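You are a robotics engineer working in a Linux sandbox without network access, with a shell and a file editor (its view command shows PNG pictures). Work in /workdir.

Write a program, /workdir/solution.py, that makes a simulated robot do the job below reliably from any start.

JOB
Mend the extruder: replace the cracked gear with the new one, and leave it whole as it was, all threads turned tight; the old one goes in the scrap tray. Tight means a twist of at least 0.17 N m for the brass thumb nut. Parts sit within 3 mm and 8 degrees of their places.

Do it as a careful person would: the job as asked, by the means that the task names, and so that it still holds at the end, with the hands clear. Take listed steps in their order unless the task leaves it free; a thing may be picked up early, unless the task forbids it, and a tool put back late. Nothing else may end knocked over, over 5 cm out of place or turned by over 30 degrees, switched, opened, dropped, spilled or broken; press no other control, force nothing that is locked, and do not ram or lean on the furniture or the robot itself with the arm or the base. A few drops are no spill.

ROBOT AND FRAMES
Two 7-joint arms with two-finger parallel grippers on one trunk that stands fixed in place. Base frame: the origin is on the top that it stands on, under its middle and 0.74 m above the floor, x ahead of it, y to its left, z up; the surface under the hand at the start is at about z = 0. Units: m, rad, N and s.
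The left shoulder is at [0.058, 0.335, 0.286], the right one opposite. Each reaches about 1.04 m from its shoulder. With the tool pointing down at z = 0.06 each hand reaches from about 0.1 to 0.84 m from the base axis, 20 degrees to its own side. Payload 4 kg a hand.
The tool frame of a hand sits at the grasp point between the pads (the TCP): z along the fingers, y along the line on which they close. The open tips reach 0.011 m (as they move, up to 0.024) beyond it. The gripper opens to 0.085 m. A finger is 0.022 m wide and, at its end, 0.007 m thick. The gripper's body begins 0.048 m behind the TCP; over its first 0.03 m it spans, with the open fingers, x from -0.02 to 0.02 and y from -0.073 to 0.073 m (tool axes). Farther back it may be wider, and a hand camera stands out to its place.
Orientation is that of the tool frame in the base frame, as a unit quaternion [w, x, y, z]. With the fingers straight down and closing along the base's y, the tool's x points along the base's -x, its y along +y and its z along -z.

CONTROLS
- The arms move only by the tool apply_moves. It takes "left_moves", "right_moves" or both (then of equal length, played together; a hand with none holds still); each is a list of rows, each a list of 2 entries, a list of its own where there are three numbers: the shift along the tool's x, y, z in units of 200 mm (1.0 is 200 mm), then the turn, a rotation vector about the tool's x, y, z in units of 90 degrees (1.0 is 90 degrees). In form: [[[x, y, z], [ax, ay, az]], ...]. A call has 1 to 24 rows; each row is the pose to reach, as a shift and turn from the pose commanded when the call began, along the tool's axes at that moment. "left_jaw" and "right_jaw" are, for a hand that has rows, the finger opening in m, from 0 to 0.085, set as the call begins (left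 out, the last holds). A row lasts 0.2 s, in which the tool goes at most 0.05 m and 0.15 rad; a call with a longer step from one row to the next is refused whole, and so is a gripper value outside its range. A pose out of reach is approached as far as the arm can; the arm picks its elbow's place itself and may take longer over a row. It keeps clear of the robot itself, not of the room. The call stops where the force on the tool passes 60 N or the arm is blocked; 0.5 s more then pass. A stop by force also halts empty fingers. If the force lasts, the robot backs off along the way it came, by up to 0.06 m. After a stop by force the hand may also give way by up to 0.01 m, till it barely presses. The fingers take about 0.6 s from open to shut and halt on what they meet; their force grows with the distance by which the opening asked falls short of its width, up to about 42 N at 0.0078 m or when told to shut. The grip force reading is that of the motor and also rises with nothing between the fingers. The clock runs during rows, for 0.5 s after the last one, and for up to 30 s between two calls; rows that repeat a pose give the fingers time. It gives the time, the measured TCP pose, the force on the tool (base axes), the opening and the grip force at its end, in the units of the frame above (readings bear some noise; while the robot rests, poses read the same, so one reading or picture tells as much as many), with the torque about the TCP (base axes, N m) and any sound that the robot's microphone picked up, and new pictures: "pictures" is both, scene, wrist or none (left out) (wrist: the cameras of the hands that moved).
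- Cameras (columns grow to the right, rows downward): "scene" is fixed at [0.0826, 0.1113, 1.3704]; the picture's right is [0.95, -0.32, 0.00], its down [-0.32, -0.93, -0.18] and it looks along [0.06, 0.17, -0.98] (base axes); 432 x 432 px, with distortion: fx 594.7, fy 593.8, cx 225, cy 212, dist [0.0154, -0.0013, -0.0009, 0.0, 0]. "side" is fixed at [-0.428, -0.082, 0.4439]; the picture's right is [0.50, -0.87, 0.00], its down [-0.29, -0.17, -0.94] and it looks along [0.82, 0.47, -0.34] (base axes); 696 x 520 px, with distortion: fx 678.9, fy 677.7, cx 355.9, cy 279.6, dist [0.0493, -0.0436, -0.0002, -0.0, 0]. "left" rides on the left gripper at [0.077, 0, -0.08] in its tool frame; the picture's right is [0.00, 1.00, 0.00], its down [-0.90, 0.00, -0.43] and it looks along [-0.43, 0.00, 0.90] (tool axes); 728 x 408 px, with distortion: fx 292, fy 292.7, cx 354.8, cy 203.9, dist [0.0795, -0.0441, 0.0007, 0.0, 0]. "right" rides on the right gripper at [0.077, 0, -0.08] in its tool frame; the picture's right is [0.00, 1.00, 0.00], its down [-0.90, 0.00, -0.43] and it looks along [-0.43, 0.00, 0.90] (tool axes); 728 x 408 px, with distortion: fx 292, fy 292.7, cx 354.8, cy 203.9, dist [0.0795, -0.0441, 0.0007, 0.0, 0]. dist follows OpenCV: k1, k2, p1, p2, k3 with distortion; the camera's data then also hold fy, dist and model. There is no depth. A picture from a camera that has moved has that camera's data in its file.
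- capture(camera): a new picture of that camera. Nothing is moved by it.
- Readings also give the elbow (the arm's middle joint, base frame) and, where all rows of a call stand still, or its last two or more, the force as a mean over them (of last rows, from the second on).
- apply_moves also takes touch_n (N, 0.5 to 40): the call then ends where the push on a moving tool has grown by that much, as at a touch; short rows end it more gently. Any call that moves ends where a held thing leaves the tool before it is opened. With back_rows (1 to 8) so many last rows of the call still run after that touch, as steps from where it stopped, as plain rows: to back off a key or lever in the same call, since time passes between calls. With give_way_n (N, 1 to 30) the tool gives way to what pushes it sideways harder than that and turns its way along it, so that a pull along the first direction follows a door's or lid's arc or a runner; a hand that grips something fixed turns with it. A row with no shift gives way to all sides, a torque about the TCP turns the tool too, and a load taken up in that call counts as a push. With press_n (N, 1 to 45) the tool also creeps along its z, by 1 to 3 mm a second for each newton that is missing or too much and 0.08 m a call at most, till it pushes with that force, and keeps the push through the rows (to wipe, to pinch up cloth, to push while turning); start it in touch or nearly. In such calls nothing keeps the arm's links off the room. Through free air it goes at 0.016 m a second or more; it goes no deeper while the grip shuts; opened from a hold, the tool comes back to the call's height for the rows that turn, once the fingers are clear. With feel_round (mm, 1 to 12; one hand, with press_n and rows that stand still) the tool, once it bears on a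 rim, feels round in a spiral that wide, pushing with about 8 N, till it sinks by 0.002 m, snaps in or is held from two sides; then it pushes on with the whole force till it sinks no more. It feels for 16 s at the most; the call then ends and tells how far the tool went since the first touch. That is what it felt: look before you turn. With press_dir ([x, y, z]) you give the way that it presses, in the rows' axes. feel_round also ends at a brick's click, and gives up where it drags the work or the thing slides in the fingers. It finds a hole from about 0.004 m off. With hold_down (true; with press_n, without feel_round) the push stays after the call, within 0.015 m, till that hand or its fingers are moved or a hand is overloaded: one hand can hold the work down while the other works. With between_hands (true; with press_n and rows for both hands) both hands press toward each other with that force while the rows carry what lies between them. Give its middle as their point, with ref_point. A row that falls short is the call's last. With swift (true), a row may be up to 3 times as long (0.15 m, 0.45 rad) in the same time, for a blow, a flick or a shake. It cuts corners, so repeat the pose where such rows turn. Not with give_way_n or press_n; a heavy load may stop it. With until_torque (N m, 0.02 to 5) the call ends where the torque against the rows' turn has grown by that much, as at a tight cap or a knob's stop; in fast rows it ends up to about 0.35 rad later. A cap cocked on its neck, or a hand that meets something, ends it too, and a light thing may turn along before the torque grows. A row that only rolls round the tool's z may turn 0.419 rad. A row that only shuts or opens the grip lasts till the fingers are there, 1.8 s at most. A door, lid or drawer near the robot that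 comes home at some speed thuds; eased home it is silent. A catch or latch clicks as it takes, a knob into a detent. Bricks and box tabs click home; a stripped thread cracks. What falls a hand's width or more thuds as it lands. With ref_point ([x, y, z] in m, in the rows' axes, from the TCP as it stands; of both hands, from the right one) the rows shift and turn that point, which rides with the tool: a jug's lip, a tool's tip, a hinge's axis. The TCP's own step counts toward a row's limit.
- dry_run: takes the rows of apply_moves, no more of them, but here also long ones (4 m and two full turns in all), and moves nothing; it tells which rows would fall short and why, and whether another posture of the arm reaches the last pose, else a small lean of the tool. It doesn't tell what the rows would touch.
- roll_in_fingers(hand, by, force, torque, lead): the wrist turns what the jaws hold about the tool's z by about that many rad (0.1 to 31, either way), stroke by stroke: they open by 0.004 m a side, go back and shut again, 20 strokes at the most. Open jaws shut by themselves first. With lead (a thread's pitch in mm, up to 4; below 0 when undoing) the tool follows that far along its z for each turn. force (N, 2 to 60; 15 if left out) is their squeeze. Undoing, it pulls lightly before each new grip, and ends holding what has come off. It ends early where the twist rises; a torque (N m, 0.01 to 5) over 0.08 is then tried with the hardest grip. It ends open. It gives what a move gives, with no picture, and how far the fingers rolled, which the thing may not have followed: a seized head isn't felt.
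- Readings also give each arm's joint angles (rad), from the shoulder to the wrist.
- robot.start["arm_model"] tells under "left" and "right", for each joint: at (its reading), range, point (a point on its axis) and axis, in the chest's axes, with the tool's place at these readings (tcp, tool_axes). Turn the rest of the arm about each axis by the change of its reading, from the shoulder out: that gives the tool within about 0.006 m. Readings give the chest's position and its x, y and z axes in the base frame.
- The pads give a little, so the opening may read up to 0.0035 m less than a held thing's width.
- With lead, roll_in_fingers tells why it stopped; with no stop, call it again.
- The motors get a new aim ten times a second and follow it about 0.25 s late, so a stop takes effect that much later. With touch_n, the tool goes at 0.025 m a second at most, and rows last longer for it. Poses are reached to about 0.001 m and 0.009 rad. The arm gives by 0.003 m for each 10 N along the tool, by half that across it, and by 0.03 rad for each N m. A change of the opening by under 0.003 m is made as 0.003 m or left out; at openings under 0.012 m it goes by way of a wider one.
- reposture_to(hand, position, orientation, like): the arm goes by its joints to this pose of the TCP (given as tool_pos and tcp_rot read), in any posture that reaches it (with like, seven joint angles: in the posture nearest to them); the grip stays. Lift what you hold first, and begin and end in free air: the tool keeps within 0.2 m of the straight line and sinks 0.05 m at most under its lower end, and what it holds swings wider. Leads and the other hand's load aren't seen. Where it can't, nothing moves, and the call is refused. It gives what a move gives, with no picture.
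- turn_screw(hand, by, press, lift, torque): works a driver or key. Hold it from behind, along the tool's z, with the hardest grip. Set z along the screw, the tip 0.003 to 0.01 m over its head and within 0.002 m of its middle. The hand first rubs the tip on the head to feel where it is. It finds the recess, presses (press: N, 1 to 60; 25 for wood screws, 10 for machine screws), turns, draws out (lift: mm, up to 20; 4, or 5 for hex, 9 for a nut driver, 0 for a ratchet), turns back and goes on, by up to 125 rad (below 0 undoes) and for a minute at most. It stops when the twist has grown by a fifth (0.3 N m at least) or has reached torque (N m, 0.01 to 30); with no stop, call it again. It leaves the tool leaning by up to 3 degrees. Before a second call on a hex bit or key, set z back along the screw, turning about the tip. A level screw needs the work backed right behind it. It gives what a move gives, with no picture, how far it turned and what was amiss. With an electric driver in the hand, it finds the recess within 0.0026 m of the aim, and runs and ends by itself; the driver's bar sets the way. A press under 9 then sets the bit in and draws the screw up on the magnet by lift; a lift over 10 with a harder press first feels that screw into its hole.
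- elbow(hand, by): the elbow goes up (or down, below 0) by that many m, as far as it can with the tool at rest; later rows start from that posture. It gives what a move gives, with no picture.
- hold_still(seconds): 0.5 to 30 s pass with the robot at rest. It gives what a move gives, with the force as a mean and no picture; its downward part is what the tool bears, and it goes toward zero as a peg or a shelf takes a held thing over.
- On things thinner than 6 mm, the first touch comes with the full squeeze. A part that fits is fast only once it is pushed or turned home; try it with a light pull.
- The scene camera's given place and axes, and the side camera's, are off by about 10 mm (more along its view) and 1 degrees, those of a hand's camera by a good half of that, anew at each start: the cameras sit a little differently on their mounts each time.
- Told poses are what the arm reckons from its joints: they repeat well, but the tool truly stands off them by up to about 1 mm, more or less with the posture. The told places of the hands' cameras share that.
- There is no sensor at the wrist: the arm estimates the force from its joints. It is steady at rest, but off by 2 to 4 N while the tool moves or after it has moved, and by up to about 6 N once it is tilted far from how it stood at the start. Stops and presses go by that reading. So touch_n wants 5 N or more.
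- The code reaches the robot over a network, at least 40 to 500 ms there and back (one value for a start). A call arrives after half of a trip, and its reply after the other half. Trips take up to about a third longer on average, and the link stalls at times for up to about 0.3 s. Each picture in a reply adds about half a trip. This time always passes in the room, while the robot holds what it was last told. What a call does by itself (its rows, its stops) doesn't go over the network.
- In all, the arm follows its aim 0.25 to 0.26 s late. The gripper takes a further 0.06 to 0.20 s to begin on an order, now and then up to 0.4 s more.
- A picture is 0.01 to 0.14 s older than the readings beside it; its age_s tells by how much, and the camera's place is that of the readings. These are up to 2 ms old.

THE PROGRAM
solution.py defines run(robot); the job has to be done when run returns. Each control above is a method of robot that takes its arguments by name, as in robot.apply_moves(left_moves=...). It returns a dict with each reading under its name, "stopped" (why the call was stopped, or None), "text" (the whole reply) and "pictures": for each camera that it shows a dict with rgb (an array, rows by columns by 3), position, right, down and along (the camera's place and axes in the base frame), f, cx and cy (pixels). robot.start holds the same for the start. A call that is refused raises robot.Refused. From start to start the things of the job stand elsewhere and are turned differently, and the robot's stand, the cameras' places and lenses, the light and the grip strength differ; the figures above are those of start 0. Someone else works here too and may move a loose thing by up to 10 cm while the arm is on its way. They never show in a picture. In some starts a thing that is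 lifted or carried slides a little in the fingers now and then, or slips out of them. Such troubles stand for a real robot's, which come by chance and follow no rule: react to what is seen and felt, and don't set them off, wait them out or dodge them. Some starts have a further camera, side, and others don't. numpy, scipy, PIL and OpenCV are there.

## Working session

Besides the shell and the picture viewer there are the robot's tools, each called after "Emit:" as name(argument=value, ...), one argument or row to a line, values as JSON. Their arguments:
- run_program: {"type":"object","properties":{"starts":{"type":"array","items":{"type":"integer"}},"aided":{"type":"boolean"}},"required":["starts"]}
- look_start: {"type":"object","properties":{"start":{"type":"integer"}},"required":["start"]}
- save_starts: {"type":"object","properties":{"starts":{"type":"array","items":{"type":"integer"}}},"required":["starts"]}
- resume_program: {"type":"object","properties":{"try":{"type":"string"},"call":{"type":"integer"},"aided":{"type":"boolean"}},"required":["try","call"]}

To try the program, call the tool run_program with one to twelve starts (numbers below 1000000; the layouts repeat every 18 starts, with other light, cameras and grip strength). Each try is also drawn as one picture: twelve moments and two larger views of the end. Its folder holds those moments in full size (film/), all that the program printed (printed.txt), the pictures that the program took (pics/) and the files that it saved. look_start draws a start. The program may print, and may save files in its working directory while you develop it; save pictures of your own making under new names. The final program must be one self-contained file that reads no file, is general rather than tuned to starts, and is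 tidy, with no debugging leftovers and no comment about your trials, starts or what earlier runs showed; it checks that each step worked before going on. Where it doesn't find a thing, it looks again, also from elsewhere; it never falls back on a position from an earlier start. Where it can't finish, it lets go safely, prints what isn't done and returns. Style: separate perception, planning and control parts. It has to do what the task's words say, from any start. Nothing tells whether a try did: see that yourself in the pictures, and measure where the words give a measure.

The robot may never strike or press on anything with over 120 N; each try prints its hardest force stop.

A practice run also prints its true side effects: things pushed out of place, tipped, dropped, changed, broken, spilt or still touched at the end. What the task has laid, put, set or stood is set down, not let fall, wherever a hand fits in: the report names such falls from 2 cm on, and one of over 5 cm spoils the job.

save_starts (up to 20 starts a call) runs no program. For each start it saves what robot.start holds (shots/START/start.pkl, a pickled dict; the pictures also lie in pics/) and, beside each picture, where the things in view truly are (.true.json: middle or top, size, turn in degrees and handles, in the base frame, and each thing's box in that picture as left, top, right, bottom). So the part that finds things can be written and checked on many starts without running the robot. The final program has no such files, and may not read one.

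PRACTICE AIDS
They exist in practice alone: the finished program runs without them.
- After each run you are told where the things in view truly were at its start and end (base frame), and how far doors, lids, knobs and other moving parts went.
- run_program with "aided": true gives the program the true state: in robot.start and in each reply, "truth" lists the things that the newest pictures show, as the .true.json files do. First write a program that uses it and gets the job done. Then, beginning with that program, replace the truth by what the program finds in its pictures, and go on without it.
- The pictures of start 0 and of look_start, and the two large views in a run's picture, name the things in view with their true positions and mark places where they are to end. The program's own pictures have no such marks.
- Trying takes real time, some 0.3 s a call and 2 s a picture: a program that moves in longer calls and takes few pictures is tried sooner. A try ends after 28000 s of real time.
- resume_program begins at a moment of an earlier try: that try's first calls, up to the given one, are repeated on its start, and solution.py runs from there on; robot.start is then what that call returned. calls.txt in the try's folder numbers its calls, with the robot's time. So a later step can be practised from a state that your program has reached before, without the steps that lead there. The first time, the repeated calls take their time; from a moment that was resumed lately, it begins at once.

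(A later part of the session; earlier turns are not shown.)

```bash
cd /workdir && cat src/p5_arm.py
```

```text
# =============================================================================
# Control: one arm
# =============================================================================

class Blocked(Trouble):
    """A hand did not get where it was sent."""


class Dropped(Trouble):
    """A part has left the fingers, or has toppled between them."""


ROWS_PER_CALL = 14
SHUT = 0.0
WIDE_OPEN = 0.085


class Link:
    """The robot, with its newest readings."""

    def __init__(self, robot):
        self.robot = robot
        self.readings = robot.start

    def act(self, control, **arguments):
        try:
            self.readings = getattr(self.robot, control)(**arguments)
        except self.robot.Refused as refusal:
            raise Blocked(f"{control} was refused: {refusal}") from refusal
        return self.readings["stopped"]

    def picture(self, camera):
        return self.robot.capture(camera=camera)["pictures"][camera]

    def first_shortfall(self, side, rows):
        """The index of the first row that the arm could not reach, or None."""
        try:
            text = self.robot.dry_run(**{f"{side}_moves": rows})["text"]
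        except self.robot.Refused:
            return 0
        found = re.search(r"fall short: rows? (\d+)", text)
        return int(found.group(1)) - 1 if found else None


def rows_from(frame, stances):
    """Stances as the rows of a call that begins at `frame`."""
    rows, before = [], np.zeros(3)
    for stance in stances:
        local = frame.relate(tool_frame(stance))
        vector = turn_vector(local.axes)
        other_way = vector * (1 - FULL_TURN / max(np.linalg.norm(vector), 1e-9))
        before = min((vector, other_way), key=lambda option: np.linalg.norm(option - before))
        rows.append([(local.origin / 0.2).tolist(), (before / (np.pi / 2)).tolist()])
    return rows


class Arm:
    def __init__(self, link, side):
        self.link, self.side = link, side
        self.camera = Camera()
        self.load = self.in_hand = self.held_width = None
        self.fumbled = False
        foot = link.robot.start["arm_model"][side]["point"][0]
        self.shoulder = np.array(link.readings["chest position"]) + [foot[0], foot[1], 0]
        twist = self.read("joint angles")[6] * (1 if side == "right" else -1)
        self.aim = stance_of(self.frame, bearing(self.frame.origin - self.shoulder) + twist)
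        self.rest = raised(self.aim, max(ABOVE_ALL - self.aim[2], 0))

    def read(self, name):
        return np.array(self.link.readings[f"{self.side}_{name}"])

    @property
    def frame(self):
        return Frame(self.read("tool_pos"), Rotation.from_quat(np.roll(self.read("tcp_rot"), -1)).as_matrix())

    @property
    def stance(self):
        return stance_of(self.frame, self.aim[3])

    @property
    def opening(self):
        return float(self.read("opening"))

    def balls(self, opening=None):
        balls = hand_balls(opening or self.opening)
        return np.vstack([balls, part_balls(self.load.part, self.in_hand)]) if self.load else balls

    @property
    def wrist(self):
        return self.frame.outward([0, 0, -HAND_LENGTH])

    @property
    def outward(self):
        return heading(bearing(self.wrist - self.shoulder) + np.sign(self.shoulder[1]) * np.pi / 2)

    def limbs(self):
        elbow = self.read("elbow")
        return [(self.shoulder + 0.03 * self.outward, elbow, 0.045), (elbow, self.wrist, 0.05),
                (self.wrist, self.frame.origin, 0.08)]

    def holds(self, width):
        return abs(self.opening - width) < 0.0045

    def hold_at(self, lean):
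        part = self.load.part
        stance = laying_stance(part, self.in_hand, self.opening, np.zeros(3), 0.0, lean)
        return Hold(self.side, stance, yaw_lead(self.in_hand, lean) if part.long else None)

    def look(self):
        view = View(self.link.picture(self.side), self.camera, self.frame, self.opening)
        if self.camera.wood is None:
            self.camera.learn_colours(view)
        return view

    def move(self, stances, jaw=None, strained=False, **options):
        """Plays stances as one call and returns why it was stopped, if it was.

        `strained` says that a force holds the hand off the pose that it was last sent to."""
        start = self.stance
        options[f"{self.side}_moves"] = rows_from(tool_frame(self.aim) if strained else self.frame, stances)
        if jaw is not None:
            options[f"{self.side}_jaw"] = float(jaw)
        stopped = self.link.act("apply_moves", **options)
        self.aim = np.array(stances[-1])
        reached = stance_of(self.frame, (start[3] + self.aim[3]) / 2)
        if stopped or not self.is_at(self.aim, 0.008):
            self.aim = reached
        self.mind_load()
        return stopped

    def mind_load(self):
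        if self.load and not self.holds(self.held_width):
            self.load.frame, name = self.frame.carry(self.in_hand), self.load.part.name
            self.load, self.fumbled = None, True
            raise Dropped(f"the {name} slipped out of the fingers")

    def tuck_elbow(self):
        """Turning the hand swings the elbow aside, where nothing keeps it off the room; this brings it back up."""
        if abs((self.read("elbow") - self.shoulder) @ self.outward) > 0.07:
            self.link.act("elbow", hand=self.side, by=0.3)
            self.mind_load()

    def is_at(self, stance, within=0.003):
        miss = self.stance - stance
        return np.linalg.norm(miss[:3]) < within and np.linalg.norm(miss[3:]) < 3 * DEGREE

    def go(self, corners, jaw=None, tucked=False):
        """Moves through free air, with the elbow kept up if `tucked`."""
        stances, here = [], self.stance
        for corner in corners:
            if np.abs(corner - here).max() > 1e-4:
                stances += [*between(here, corner, 0.04, 0.14), corner]
            here = corner
        stances = stances[:-1] or [corners[-1]]
        for part in np.array_split(stances, -(-len(stances) // ROWS_PER_CALL)):
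            stopped = self.move(part, jaw)
            if not stopped and not self.is_at(part[-1]) and self.is_at(part[-1], 0.015):
                stopped = self.move(part[-1:])
            if stopped or not self.is_at(part[-1], 0.005):
                raise Blocked(f"the {self.side} hand was held up ({stopped or 'out of reach'})")
            if tucked:
                self.tuck_elbow()

    def first_shortfall(self, stances):
        return self.link.first_shortfall(self.side, rows_from(self.frame, stances))

    def first_miss(self, corners):
        """The first stance on a way that the arm could not reach, or None."""
        for step in 0.04 * 1.3 ** np.arange(12):
            stances = np.vstack([between(a, b, step, 6 * step) for a, b in zip([self.stance, *corners], corners)])
            if len(stances) <= 24:
                break
        short = self.first_shortfall(stances)
        return None if short is None else stances[short]

    def set_jaw(self, jaw, strained=False):
        self.move([self.aim if strained else self.stance], jaw, strained)

    def descend(self, end):
        """Lowers the hand until it touches, and returns how far over `end` it is then."""
        for _ in range(3):
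            height = self.stance[2]
            stopped = self.move(between(self.stance, end, 0.005, 0.1)[:24], touch_n=6)
            if not stopped or height - self.stance[2] < 0.002 or self.stance[2] - end[2] < 0.008:
                break
        gap = self.stance[2] - end[2]
        return gap if stopped or gap > 0.004 else 0.0

    def ease_up(self, height):
        """Lifts what the fingers hold by so much, gently; returns False if it holds fast."""
        top = raised(self.stance, height)
        stopped = self.move(between(self.stance, top, 0.005, 0.1), touch_n=13)
        return not stopped and self.is_at(top, 0.006)

    def press(self, stances, force, **options):
        """Plays stances while the hand pushes straight down."""
        self.move(stances, press_n=force, press_dir=(self.frame.axes.T @ -UP).tolist(), **options)
        self.aim = self.stance

    def close_on(self, low, width, slack=0.002):
        """Comes down and shuts the fingers. Returns whether they hold something so wide; if not, it backs off."""
        if self.descend(low) < slack:
            self.set_jaw(SHUT)
            if self.holds(width):
                return True
            self.set_jaw(width + FINGER_ROOM)
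        self.go([raised(low, HOVER)])
        return False

    def take(self, thing, in_hand):
        self.load, self.in_hand, self.held_width = thing, in_hand, self.opening
        thing.in_the_way = False

    def take_measured(self, thing):
        """Measures how an upright part that has just been gripped lies in the hand."""
        hand = self.frame
        centred = thing.frame.shifted(-hand.inward(thing.frame.origin)[1] * hand.axes[:, 1])
        found = fit(self.look(), thing.part, centred, spans=(4, 3, 2, 2))
        self.take(thing, hand.relate(found.frame if found.score > 0.35 else centred))

    def check_hold(self):
        """Measures anew how the held part lies in the hand; returns whether it is still well held."""
        found = locate_in_hand(self.look(), self.load.part, self.in_hand)
        change = self.in_hand.relate(found.frame)
        if found.score > 0.35:
            self.in_hand = found.frame
        return found.score > 0.35 and np.linalg.norm(change.origin) < 0.003 and change.tilt < 4 * DEGREE

    def release(self):
        thing, self.load = self.load, None
        thing.frame, thing.in_the_way = self.frame.carry(self.in_hand), True
        self.set_jaw(self.held_width + FINGER_ROOM, strained=True)
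```

```bash
cd /workdir && cat src/p6_bench.py
```

```text
# =============================================================================
# Control: handling parts
# =============================================================================

BENCH_MIDDLE = np.array([0.2, 0.15, 0.0])
BENCH_REACH = 0.7
SHOVE = 0.13
"""How far from its last known place a loose thing is looked for."""


class Workbench:
    """Finds, fetches and puts down parts with either arm."""

    def __init__(self, robot):
        self.link = Link(robot)
        self.arms = {side: Arm(self.link, side) for side in ("left", "right")}
        self.planner = Planner({side: arm.shoulder for side, arm in self.arms.items()})
        self.overhead = Camera()
        self.overviews = []
        self.extruder = self.tray = None

    # ---- looking ----

    def add(self, part, frame):
        self.planner.things.append(Thing(part, frame))
        return self.planner.things[-1]

    def standing(self):
        return [thing for thing in self.planner.things if thing.in_the_way]

    def overview(self):
        view = View(self.link.picture("scene"), self.overhead)
        if self.overhead.wood is None:
            self.overhead.learn_colours(view)
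        self.overviews = self.overviews[-3:] + [view]
        return view

    def remap(self):
        self.planner.space = Space()
        for view in self.overviews:
            self.planner.space.absorb(view, self.standing())

    def elsewhere(self, part, thing=None):
        """Places that hold something other than this part."""
        places = [(np.array(start) * [1, 1, 0], radius + 0.02) for start, _, radius in self.planner.body]
        return places + [(other.frame.origin, 0.8 * min(other.part.size[:2]) / 2) for other in self.standing()
                         if other is not thing and other.part is part]

    def spot_from_above(self, views, part, thing=None):
        found = best_of(search(view, part, BENCH_MIDDLE, BENCH_REACH, avoid=self.elsewhere(part, thing)) for view in views)
        return found.frame if found.score > part.doubt else None

    def spot(self, view, thing, reaches=(0.035, SHOVE)):
        """Looks for a thing on the table about its last known place."""
        for reach in reaches:
            found = locate(view, thing.part, thing.frame.origin * [1, 1, 0], reach, avoid=self.elsewhere(thing.part, thing))
            if found:
                return found
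        return None

    def look_at(self, arm, target, height, ahead=0.015):
        leans = LEANS if arm.load is None else [arm.stance[4]]
        stances, costs = self.ready(arm).vantages(arm.side, target, height, arm.balls(), ahead, leans)
        self.travel_to_any(arm, stances[np.argsort(costs + 0.1 * np.abs(stances[:, 3] - arm.stance[3]))])
        return arm.look()

    def nearest_arm(self, point, calibrated=False):
        """The arm that can best hover over a point."""
        def cost(arm):
            costs = self.planner.vantages(arm.side, point, 0.15, hand_balls(WIDE_OPEN))[1]
            return (costs[0] if len(costs) else BARRED) - arm.camera.calibrated * (2 * BARRED if calibrated else 1)
        self.unhindered()
        return min(self.arms.values(), key=cost)

    def circle(self, arm, plan):
        """Yields views from several sides.

        Each entry of the plan is a target, a height over it, and how far round the hand is to be, from 0 to 1."""
        sense = None
        for target, height, share in plan:
            stances, costs = self.ready(arm).vantages(arm.side, target, height, arm.balls())
            if not len(costs):
                continue
            fair = costs < costs[0] + 1
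            low, high = stances[fair, 3].min(), stances[fair, 3].max()
            middle, half = (low + high) / 2, min(high - low, 190 * DEGREE) / 2
            sense = sense or (1 if arm.stance[3] > middle else -1)
            wanted = middle + sense * half * (1 - 2 * share)
            try:
                self.travel_to_any(arm, stances[np.argsort(costs + np.abs(stances[:, 3] - wanted))])
            except Blocked:
                continue
            yield arm.look()

    def without_twins(self, view, thing):
        """A copy of a view that hides what could be taken for a thing: others of its kind, and the leaflet's pictures."""
        view = copy.copy(view)
        view.clear = view.clear.copy()
        for other in self.standing():
            if other is not thing and other.part.solids in (thing.part.solids, LEAFLET.solids):
                view.paint(view.clear, other.hull(), 0)
        return view

    def lookouts(self, thing):
        """Yields views in which to look for a lost thing, each with the middle and the reach of what it shows.

        They are from over its last place, then from above the whole bench, then from round about."""
        last = thing.frame.origin * [1, 1, 0]
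        for view in self.circle(self.nearest_arm(last), [(last, 0.2, 0), (last, 0.2, 1)]):
            yield self.without_twins(view, thing), last, 0.25
        for arm in self.arms.values():
            self.retire(arm)
        yield self.without_twins(self.overview(), thing), BENCH_MIDDLE, BENCH_REACH
        for place in last + ring(0.22, 0, 6)[:, :3]:
            for view in self.circle(self.nearest_arm(place), [(place, 0.2, 0.5)]):
                yield self.without_twins(view, thing), place, 0.25

    def hunt(self, thing):
        """Looks for a thing that stands on the table but not where it was; returns whether it has been found."""
        for view, centre, reach in self.lookouts(thing):
            found = search(view, thing.part, centre, reach, avoid=self.elsewhere(thing.part, thing))
            if found.score > 1.3 * thing.part.doubt:
                thing.frame = found.frame
                return True
        return False

    def leads(self, view, part, centre, reach, avoid):
        """Yields where a view may show a fallen part, each as a score and places along one line of sight."""
        for weight, *region in ((1.0, centre, reach, True), (0.7, self.extruder.frame.origin + PLATE_TOP * UP, 0.11, False)):
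            found = glimpse(view, part, *region, avoid)
            eye, point = view.eye.origin, found.frame.outward(part.middle)
            places = [eye + (point - eye) * (eye[2] - z) / (eye[2] - point[2]) for z in (0.015, 0.045, 0.075, 0.1)]
            yield weight * found.score, places[:1] + [place for place in places[1:] if self.extruder.distance(place) < 0.05]

    def track_down(self, thing):
        """The pose of a part that has fallen, however it lies."""
        part, leads, followed, doubtful = thing.part, [], [], [Sighting(thing.frame, 0.0)]
        for lookout, centre, reach in self.lookouts(thing):
            leads += self.leads(lookout, part, centre, reach, followed)
            score, places = max(leads, key=lambda lead: lead[0])
            if score < (0.15 if len(leads) + len(followed) > 2 else 0.5):
                continue
            leads = [lead for lead in leads if lead[1] is not places]
            target = np.mean(places, 0)
            plan = [(target, max(0.13 - target[2], 0.1), share) for share in (0, 0.5, 1)]
            views = list(self.circle(self.nearest_arm(target, calibrated=True), plan))
            if len(views) > 1:
                doubtful.append(find_posture([self.without_twins(view, thing) for view in views], part, places))
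                if doubtful[-1].score > part.sure:
                    break
            followed.append((target, part.radius))
        if best_of(doubtful).score < 0.7 * part.sure:
            raise Trouble(f"the {part.name} is nowhere to be seen")
        return best_of(doubtful).frame

    def calibrate_on(self, arm, thing, view, sighting):
        """Views a thing from several more sides, to learn where it is and how the hand's camera sits.

        Returns the views if that has worked."""
        calibration = Calibration(arm.camera, thing.part)
        calibration.add(view, sighting)
        plan = ((0, 0.13, 0), (0.05, 0.06, 0), (-0.05, 0.06, 0), (0, 0.08, 0.5), (-0.05, 0.06, 1), (0.05, 0.06, 1))
        for view in self.circle(arm, [(thing.frame.outward([x, 0, thing.part.size[2]]), *rest) for x, *rest in plan]):
            calibration.add(view, self.spot(view, thing, (0.035,)))
            thing.frame = calibration.frame
        if not calibration.finish():
            return []
        thing.frame = calibration.frame
        return calibration.views

    # ---- moving ----

    def ready(self, arm):
        """Gets the other arm out of this one's way, and returns the planner, up to date."""
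        for other in self.arms.values():
            if other is not arm:
                self.retire(other)
        self.planner.limbs = {side: each.limbs() for side, each in self.arms.items()}
        return self.planner

    def unhindered(self):
        """The planner, for steps before which the other arm will be out of the way."""
        self.planner.limbs = {side: [] for side in self.arms}
        return self.planner

    def retire(self, arm):
        if np.linalg.norm(arm.stance[:3] - arm.rest[:3]) > 0.01:
            self.planner.limbs = {side: each.limbs() for side, each in self.arms.items()}
            rest = arm.rest.copy()
            rest[3] += np.clip(arm.stance[3] - rest[3], -np.pi, 0)
            self.take_route(arm, rest)

    def take_route(self, arm, end, jaw=None, then=()):
        balls, misses = arm.balls(max(jaw or 0, arm.opening)), []
        arm.tuck_elbow()
        for route, track in self.planner.routes(arm.side, arm.stance, end, balls):
            if any(passes(track, miss) for miss in misses):
                continue
            misses.append(arm.first_miss([*route, *then]))
            if misses[-1] is None:
                arm.go(route, jaw, tucked=True)
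                return
            if len(misses) > 8 or any(passes(between(end, stance, 0.01, 0.1), misses[-1]) for stance in then):
                break
        raise Blocked(f"the {arm.side} hand has no way there")

    def travel(self, arm, end, jaw=None, then=()):
        """Takes a hand to a stance, if it can go on from there through the stances in `then`."""
        self.ready(arm)
        self.take_route(arm, end, jaw, then)

    def travel_to_any(self, arm, ends):
        for end in [*ends[:1], *ends[2:30:9]]:
            try:
                return self.travel(arm, end)
            except Blocked:
                continue
        raise Blocked(f"the {arm.side} hand has no way there")

    # ---- taking and putting ----

    def grips(self, part, places, **choices):
        grips = self.unhindered().grips(part, places, **choices)
        return sorted(grips, key=lambda grip: grip.cost + (not self.arms[grip.side].camera.calibrated))

    def hover(self, thing, grips):
        """Brings a hand over a thing with the first of the grips that it can reach."""
        for grip in grips[:4]:
            arm = self.arms[grip.side]
            low = grip_stance(thing.part, thing.frame.origin, grip.yaws[0], grip.lean)
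            try:
                self.travel(arm, raised(low, HOVER), thing.part.width + FINGER_ROOM, then=[low])
            except Blocked:
                continue
            return arm, grip
        raise Blocked(f"no hand reaches the {thing.part.name}")

    def grasp(self, arm, thing, grip):
        """Comes down on an upright thing and shuts the fingers; returns whether they hold it."""
        part, yaw = thing.part, grip.yaws[0]
        if part.long:
            yaw += wrap(thing.frame.yaw - yaw, np.pi)
        low = grip_stance(part, thing.frame.origin, yaw, grip.lean)
        arm.go([raised(low, part.size[2] - part.tip_height + 0.015)])
        if not arm.close_on(low, part.width):
            return False
        arm.take_measured(thing)
        return True

    def fetch(self, thing, choose):
        """Lifts a loose thing off the table with the best of the grips that `choose` gives for where it lies."""
        misses = 0
        for _ in range(12):
            grips = choose()
            if not grips:
                return None, None
            arm, grip = self.hover(thing, grips)
            view = arm.look()
            found = self.spot(view, thing)
            if found:
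                before, thing.frame = thing.frame, Frame.upright(found.frame.origin * [1, 1, 0], found.frame.yaw)
                turned = thing.part.long and abs(wrap(thing.frame.yaw - before.yaw)) > 8 * DEGREE
                if not arm.camera.calibrated:
                    self.calibrate_on(arm, thing, view, found)
                    continue
                if turned or level_distance(before.origin, thing.frame.origin) > 0.012:
                    continue
                if self.grasp(arm, thing, grip):
                    arm.go([raised(arm.stance, LIFT)])
                    return arm, grip
            misses += 1
            if misses > 1 or not (found or self.hunt(thing)):
                self.recover(thing)
        raise Trouble(f"the {thing.part.name} could not be picked up")

    def set_down(self, arm, place, yaw, lean):
        """Lowers the held part onto a place and lets go; returns False if it finds no footing there."""
        thing = arm.load
        low = laying_stance(thing.part, arm.in_hand, arm.opening, place, yaw, lean)
        self.travel(arm, raised(low, LIFT), then=[low, raised(low, HOVER)])
        if not 0 < arm.descend(raised(low, -0.008)) < 0.024:
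            arm.go([raised(low, LIFT)])
            return False
        arm.release()
        thing.frame = thing.frame.shifted((place[2] - thing.part.lowest(thing.frame)) * UP)
        backed = arm.stance - np.r_[0.04 * thing.part.long * arm.frame.axes[:, 2], 0, 0]
        arm.go([backed, raised(backed, low[2] + HOVER - backed[2])])
        return True

    def lay_aside(self, arm, holds, near=None, shun=()):
        """Puts the held part on a bare place that suits this hold and the next; returns whether there was one."""
        thing, tried = arm.load, list(shun)
        near = self.extruder.frame.origin if near is None else near
        while arm.load and len(tried) < len(shun) + 5:
            found = self.unhindered().parking(thing, holds, near, arm.stance[3], tried)
            if found is None:
                break
            frame, yaw = found
            tried.append(frame.origin)
            try:
                self.set_down(arm, frame.origin, yaw, holds[0].stance[4])
            except Blocked:
                if not arm.load:
                    raise
        return arm.load is None

    def park(self, arm, next_holds=(), near=None, shun=()):
        """Stands the held part on the table, if it can be at a place that suits the holds that come next."""
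        hold = arm.hold_at(np.clip(level_lean(arm.in_hand), -35 * DEGREE, 35 * DEGREE))
        if not (self.lay_aside(arm, [hold, *next_holds], near, shun) or self.lay_aside(arm, [hold], near)
                or self.lay_aside(arm, [arm.hold_at(0.0)], near)):
            raise Trouble(f"there is no place to put the {arm.load.part.name} down")

    def fetch_for(self, thing, place, spare_lean, **choices):
        """Lifts a loose thing with a grip that serves at `place` too.

        If none does, or only one that leans over `spare_lean` more than needed there, it moves the thing nearer first."""
        ideals = self.grips(thing.part, [place], **choices)
        if not ideals:
            raise Trouble(f"no hand reaches the place for the {thing.part.name}")
        ideal = ideals[0]

        def suited():
            return [grip for grip in self.grips(thing.part, [(thing.frame, [thing]), place], **choices)
                    if abs(grip.lean) <= abs(ideal.lean) + spare_lean and grip.cost < ideal.cost + 6]

        for _ in range(3):
            arm, grip = self.fetch(thing, suited)
            if arm:
                return arm, grip
            arm, _ = self.fetch(thing, lambda: self.grips(thing.part, [(thing.frame, [thing])]))
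            if not arm:
                break
            lead = ideal.yaws[0] - place[0].yaw if thing.part.long else None
            self.park(arm, [Hold.plain(ideal.side, thing.part, ideal.lean, lead)], place[0].origin)
        raise Trouble(f"no hand can bring the {thing.part.name} to its place")

    # ---- the scrap tray ----

    def tray_floor(self):
        return self.tray.frame.shifted(TRAY_FLOOR * UP), [self.tray]

    def scrapped(self, thing):
        middle = self.tray.frame.inward(thing.frame.outward(thing.part.middle))
        inside = (np.abs(middle[:2]) < 0.042).all() and thing.part.lowest(thing.frame) < 0.012
        return thing.part is OLD_GEAR and thing.in_the_way and bool(inside)

    def see_tray(self, arm):
        """Measures the tray's place anew; returns the view."""
        for _ in range(4):
            view = self.look_at(arm, self.tray.frame.origin, 0.12 if arm.load else 0.16, ahead=0.045)
            if arm.load:
                view.paint(view.clear, Thing(arm.load.part, arm.frame.carry(arm.in_hand)).box(0.003), 0)
            found = search(view, TRAY, self.tray.frame.origin, SHOVE, avoid=self.elsewhere(TRAY, self.tray))
            if found.score < 0.4:
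                self.hunt(self.tray)
                continue
            before, self.tray.frame = self.tray.frame, fit(view, TRAY, found.frame, spans=(8, 5, 3, 2)).frame
            if level_distance(before.origin, found.frame.origin) < 0.03:
                return view
        raise Trouble("the scrap tray could not be measured")

    def discard(self, arm):
        """Lays the held gear in the tray, or else on the way there; returns whether it is then seen in the tray."""
        gear, hold = arm.load, arm.hold_at(arm.stance[4])
        if self.unhindered().delivery(hold, arm.opening, self.tray)[1] < BARRED / 4:
            with suppress(Blocked):
                self.see_tray(arm)
                yaw, _ = self.planner.delivery(hold, arm.opening, self.tray, arm.stance[3])
                self.set_down(arm, self.tray_floor()[0].origin, yaw, hold.stance[4])
        if arm.load:
            grips = self.grips(gear.part, [self.tray_floor()])
            onward = [Hold.plain(grip.side, gear.part, grip.lean) for grip in grips[:1]]
            midway = (self.extruder.frame.origin + self.tray.frame.origin) / 2
            if not self.lay_aside(arm, [hold, *onward], midway):
                self.park(arm, near=midway)
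            return False
        found = search(self.see_tray(arm), GEAR, self.tray_floor()[0].origin, 0.04, on_table=False)
        if found.score > GEAR.doubt:
            gear.frame = found.frame
        return found.score > GEAR.doubt and self.scrapped(gear)

    # ---- after a fall ----

    def recover(self, thing, seat=None):
        """Finds a fallen part and stands it on the table, unless it has landed on `seat`; returns whether it has.

        The cracked gear is not stood up, but put in the tray as it lies."""
        part, failed = thing.part, []
        scrap = part is OLD_GEAR
        for _ in range(14):
            try:
                self.empty_hands(thing)
                frame = thing.frame = self.track_down(thing)
                thing.in_the_way = True
                if self.scrapped(thing):
                    return False
                upright, on_table = frame.tilt < 14 * DEGREE, part.lowest(frame) < 0.008
                if upright and seat and level_distance(frame.origin, seat.origin) < 0.004 \
                        and -0.009 < frame.origin[2] - seat.origin[2] < 0.005:
                    thing.frame = seat if part.long else Frame.upright(seat.origin, frame.yaw)
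                    return True
                if upright and on_table and self.stands_free(thing):
                    thing.frame = Frame.upright(frame.origin * [1, 1, 0], frame.yaw)
                    return False
                pinches = self.unhindered().pinches(thing, failed, self.tray if scrap else None)
                if on_table and (not pinches or pinches[0].tight or len(failed) % 3 == 2) and self.drag(thing, failed):
                    continue
                arm = self.pinch(thing, pinches, failed)
                if arm:
                    failed = []
                    (self.discard if scrap else self.turn_up)(arm)
            except (Dropped, Blocked):
                continue
        raise Trouble(f"the {part.name} could not be stood up again")

    def stands_free(self, thing):
        gaps = [other.distance(thing.footprint()).min() for other in self.standing() if other is not thing]
        grips = self.unhindered().grips(thing.part, [(thing.frame, [thing])])
        return min(gaps) > 0.02 and bool(grips) and grips[0].cost < 3

    def empty_hands(self, thing):
        """Puts a part down that is still between the fingers after it has slipped."""
        for arm in self.arms.values():
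            if arm.fumbled:
                arm.fumbled = False
                arm.set_jaw(SHUT)
                if arm.opening > 0.005:
                    arm.take(thing, arm.in_hand)
                if not arm.ease_up(0.02) and arm.load:
                    arm.release()
                    arm.go([raised(arm.stance, 0.03)])
            if arm.load:
                self.park(arm)

    def approach(self, pinches, failed):
        """Brings a hand over the first of the pinches that it can reach, and returns that; those tried join `failed`."""
        for pinch in [*pinches[:1], *pinches[1:20:3]]:
            failed.append(pinch.stance)
            try:
                jaw = pinch.width and pinch.width + FINGER_ROOM
                self.travel(self.arms[pinch.side], raised(pinch.stance, HOVER), jaw, then=[pinch.stance])
            except Blocked:
                continue
            return pinch
        return None

    def pinch(self, thing, pinches, failed):
        """Lifts a part that lies anyhow; returns the arm that holds it, or None."""
        pinch = self.approach(pinches, failed)
        arm = pinch and self.arms[pinch.side]
        if arm and arm.close_on(pinch.stance, pinch.width, slack=0.004):
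            arm.take(thing, arm.frame.relate(thing.frame))
            if arm.ease_up(HOVER):
                return arm
            arm.release()
            arm.go([raised(pinch.stance, HOVER)])
        return None

    def drag(self, thing, failed):
        """Draws a part on the table into the open under the shut fingertips; returns whether it got at it."""
        pinches, shift = self.unhindered().drags(thing, failed)
        pinch = self.approach(pinches, failed)
        if pinch:
            arm = self.arms[pinch.side]
            if 0 < arm.descend(raised(pinch.stance, -0.03)) < 0.034:
                arm.press([arm.stance] * 2 + [*between(arm.stance, arm.stance + np.r_[shift, 0, 0], 0.005, 1)], 5)
            arm.go([raised(arm.stance, HOVER)])
        return bool(pinch)

    def turn_up(self, arm):
        """Lets go of a part at a lean from which it falls upright, or from its head onto its side.

        If no lean does that, it is laid where a hand can take it at a steeper one."""
        part, level, now = arm.load.part, level_lean(arm.in_hand), arm.stance[4]
        goal, slack = (part.rests[1], 16 * DEGREE) if arm.frame.carry(arm.in_hand).tilt > ON_ITS_HEAD else (0, part.topple)
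        wanted = level - np.sign(level) * goal
        for most in np.array([45, 35, 55, 60, 25, 10]) * DEGREE:
            lean = np.clip(wanted, -most, min(most, STEEP_LEANS[-1]))
            if abs(lean - wanted) < slack and self.lay_aside(arm, [arm.hold_at(lean)]):
                return
        hold = replace(arm.hold_at(now), lead=yaw_lead(arm.in_hand, now))
        topward = hold.lead + np.pi * (level > now)
        for (lean, about), side in itertools.product(((45, 0), (-55, np.pi), (35, 0), (-45, np.pi)), self.arms):
            if self.lay_aside(arm, [hold, Hold.plain(side, part, lean * DEGREE, topward + about)]):
                return
        if not self.lay_aside(arm, [arm.hold_at(np.clip(level, -TIPPED, TIPPED))]):
            self.park(arm)
```

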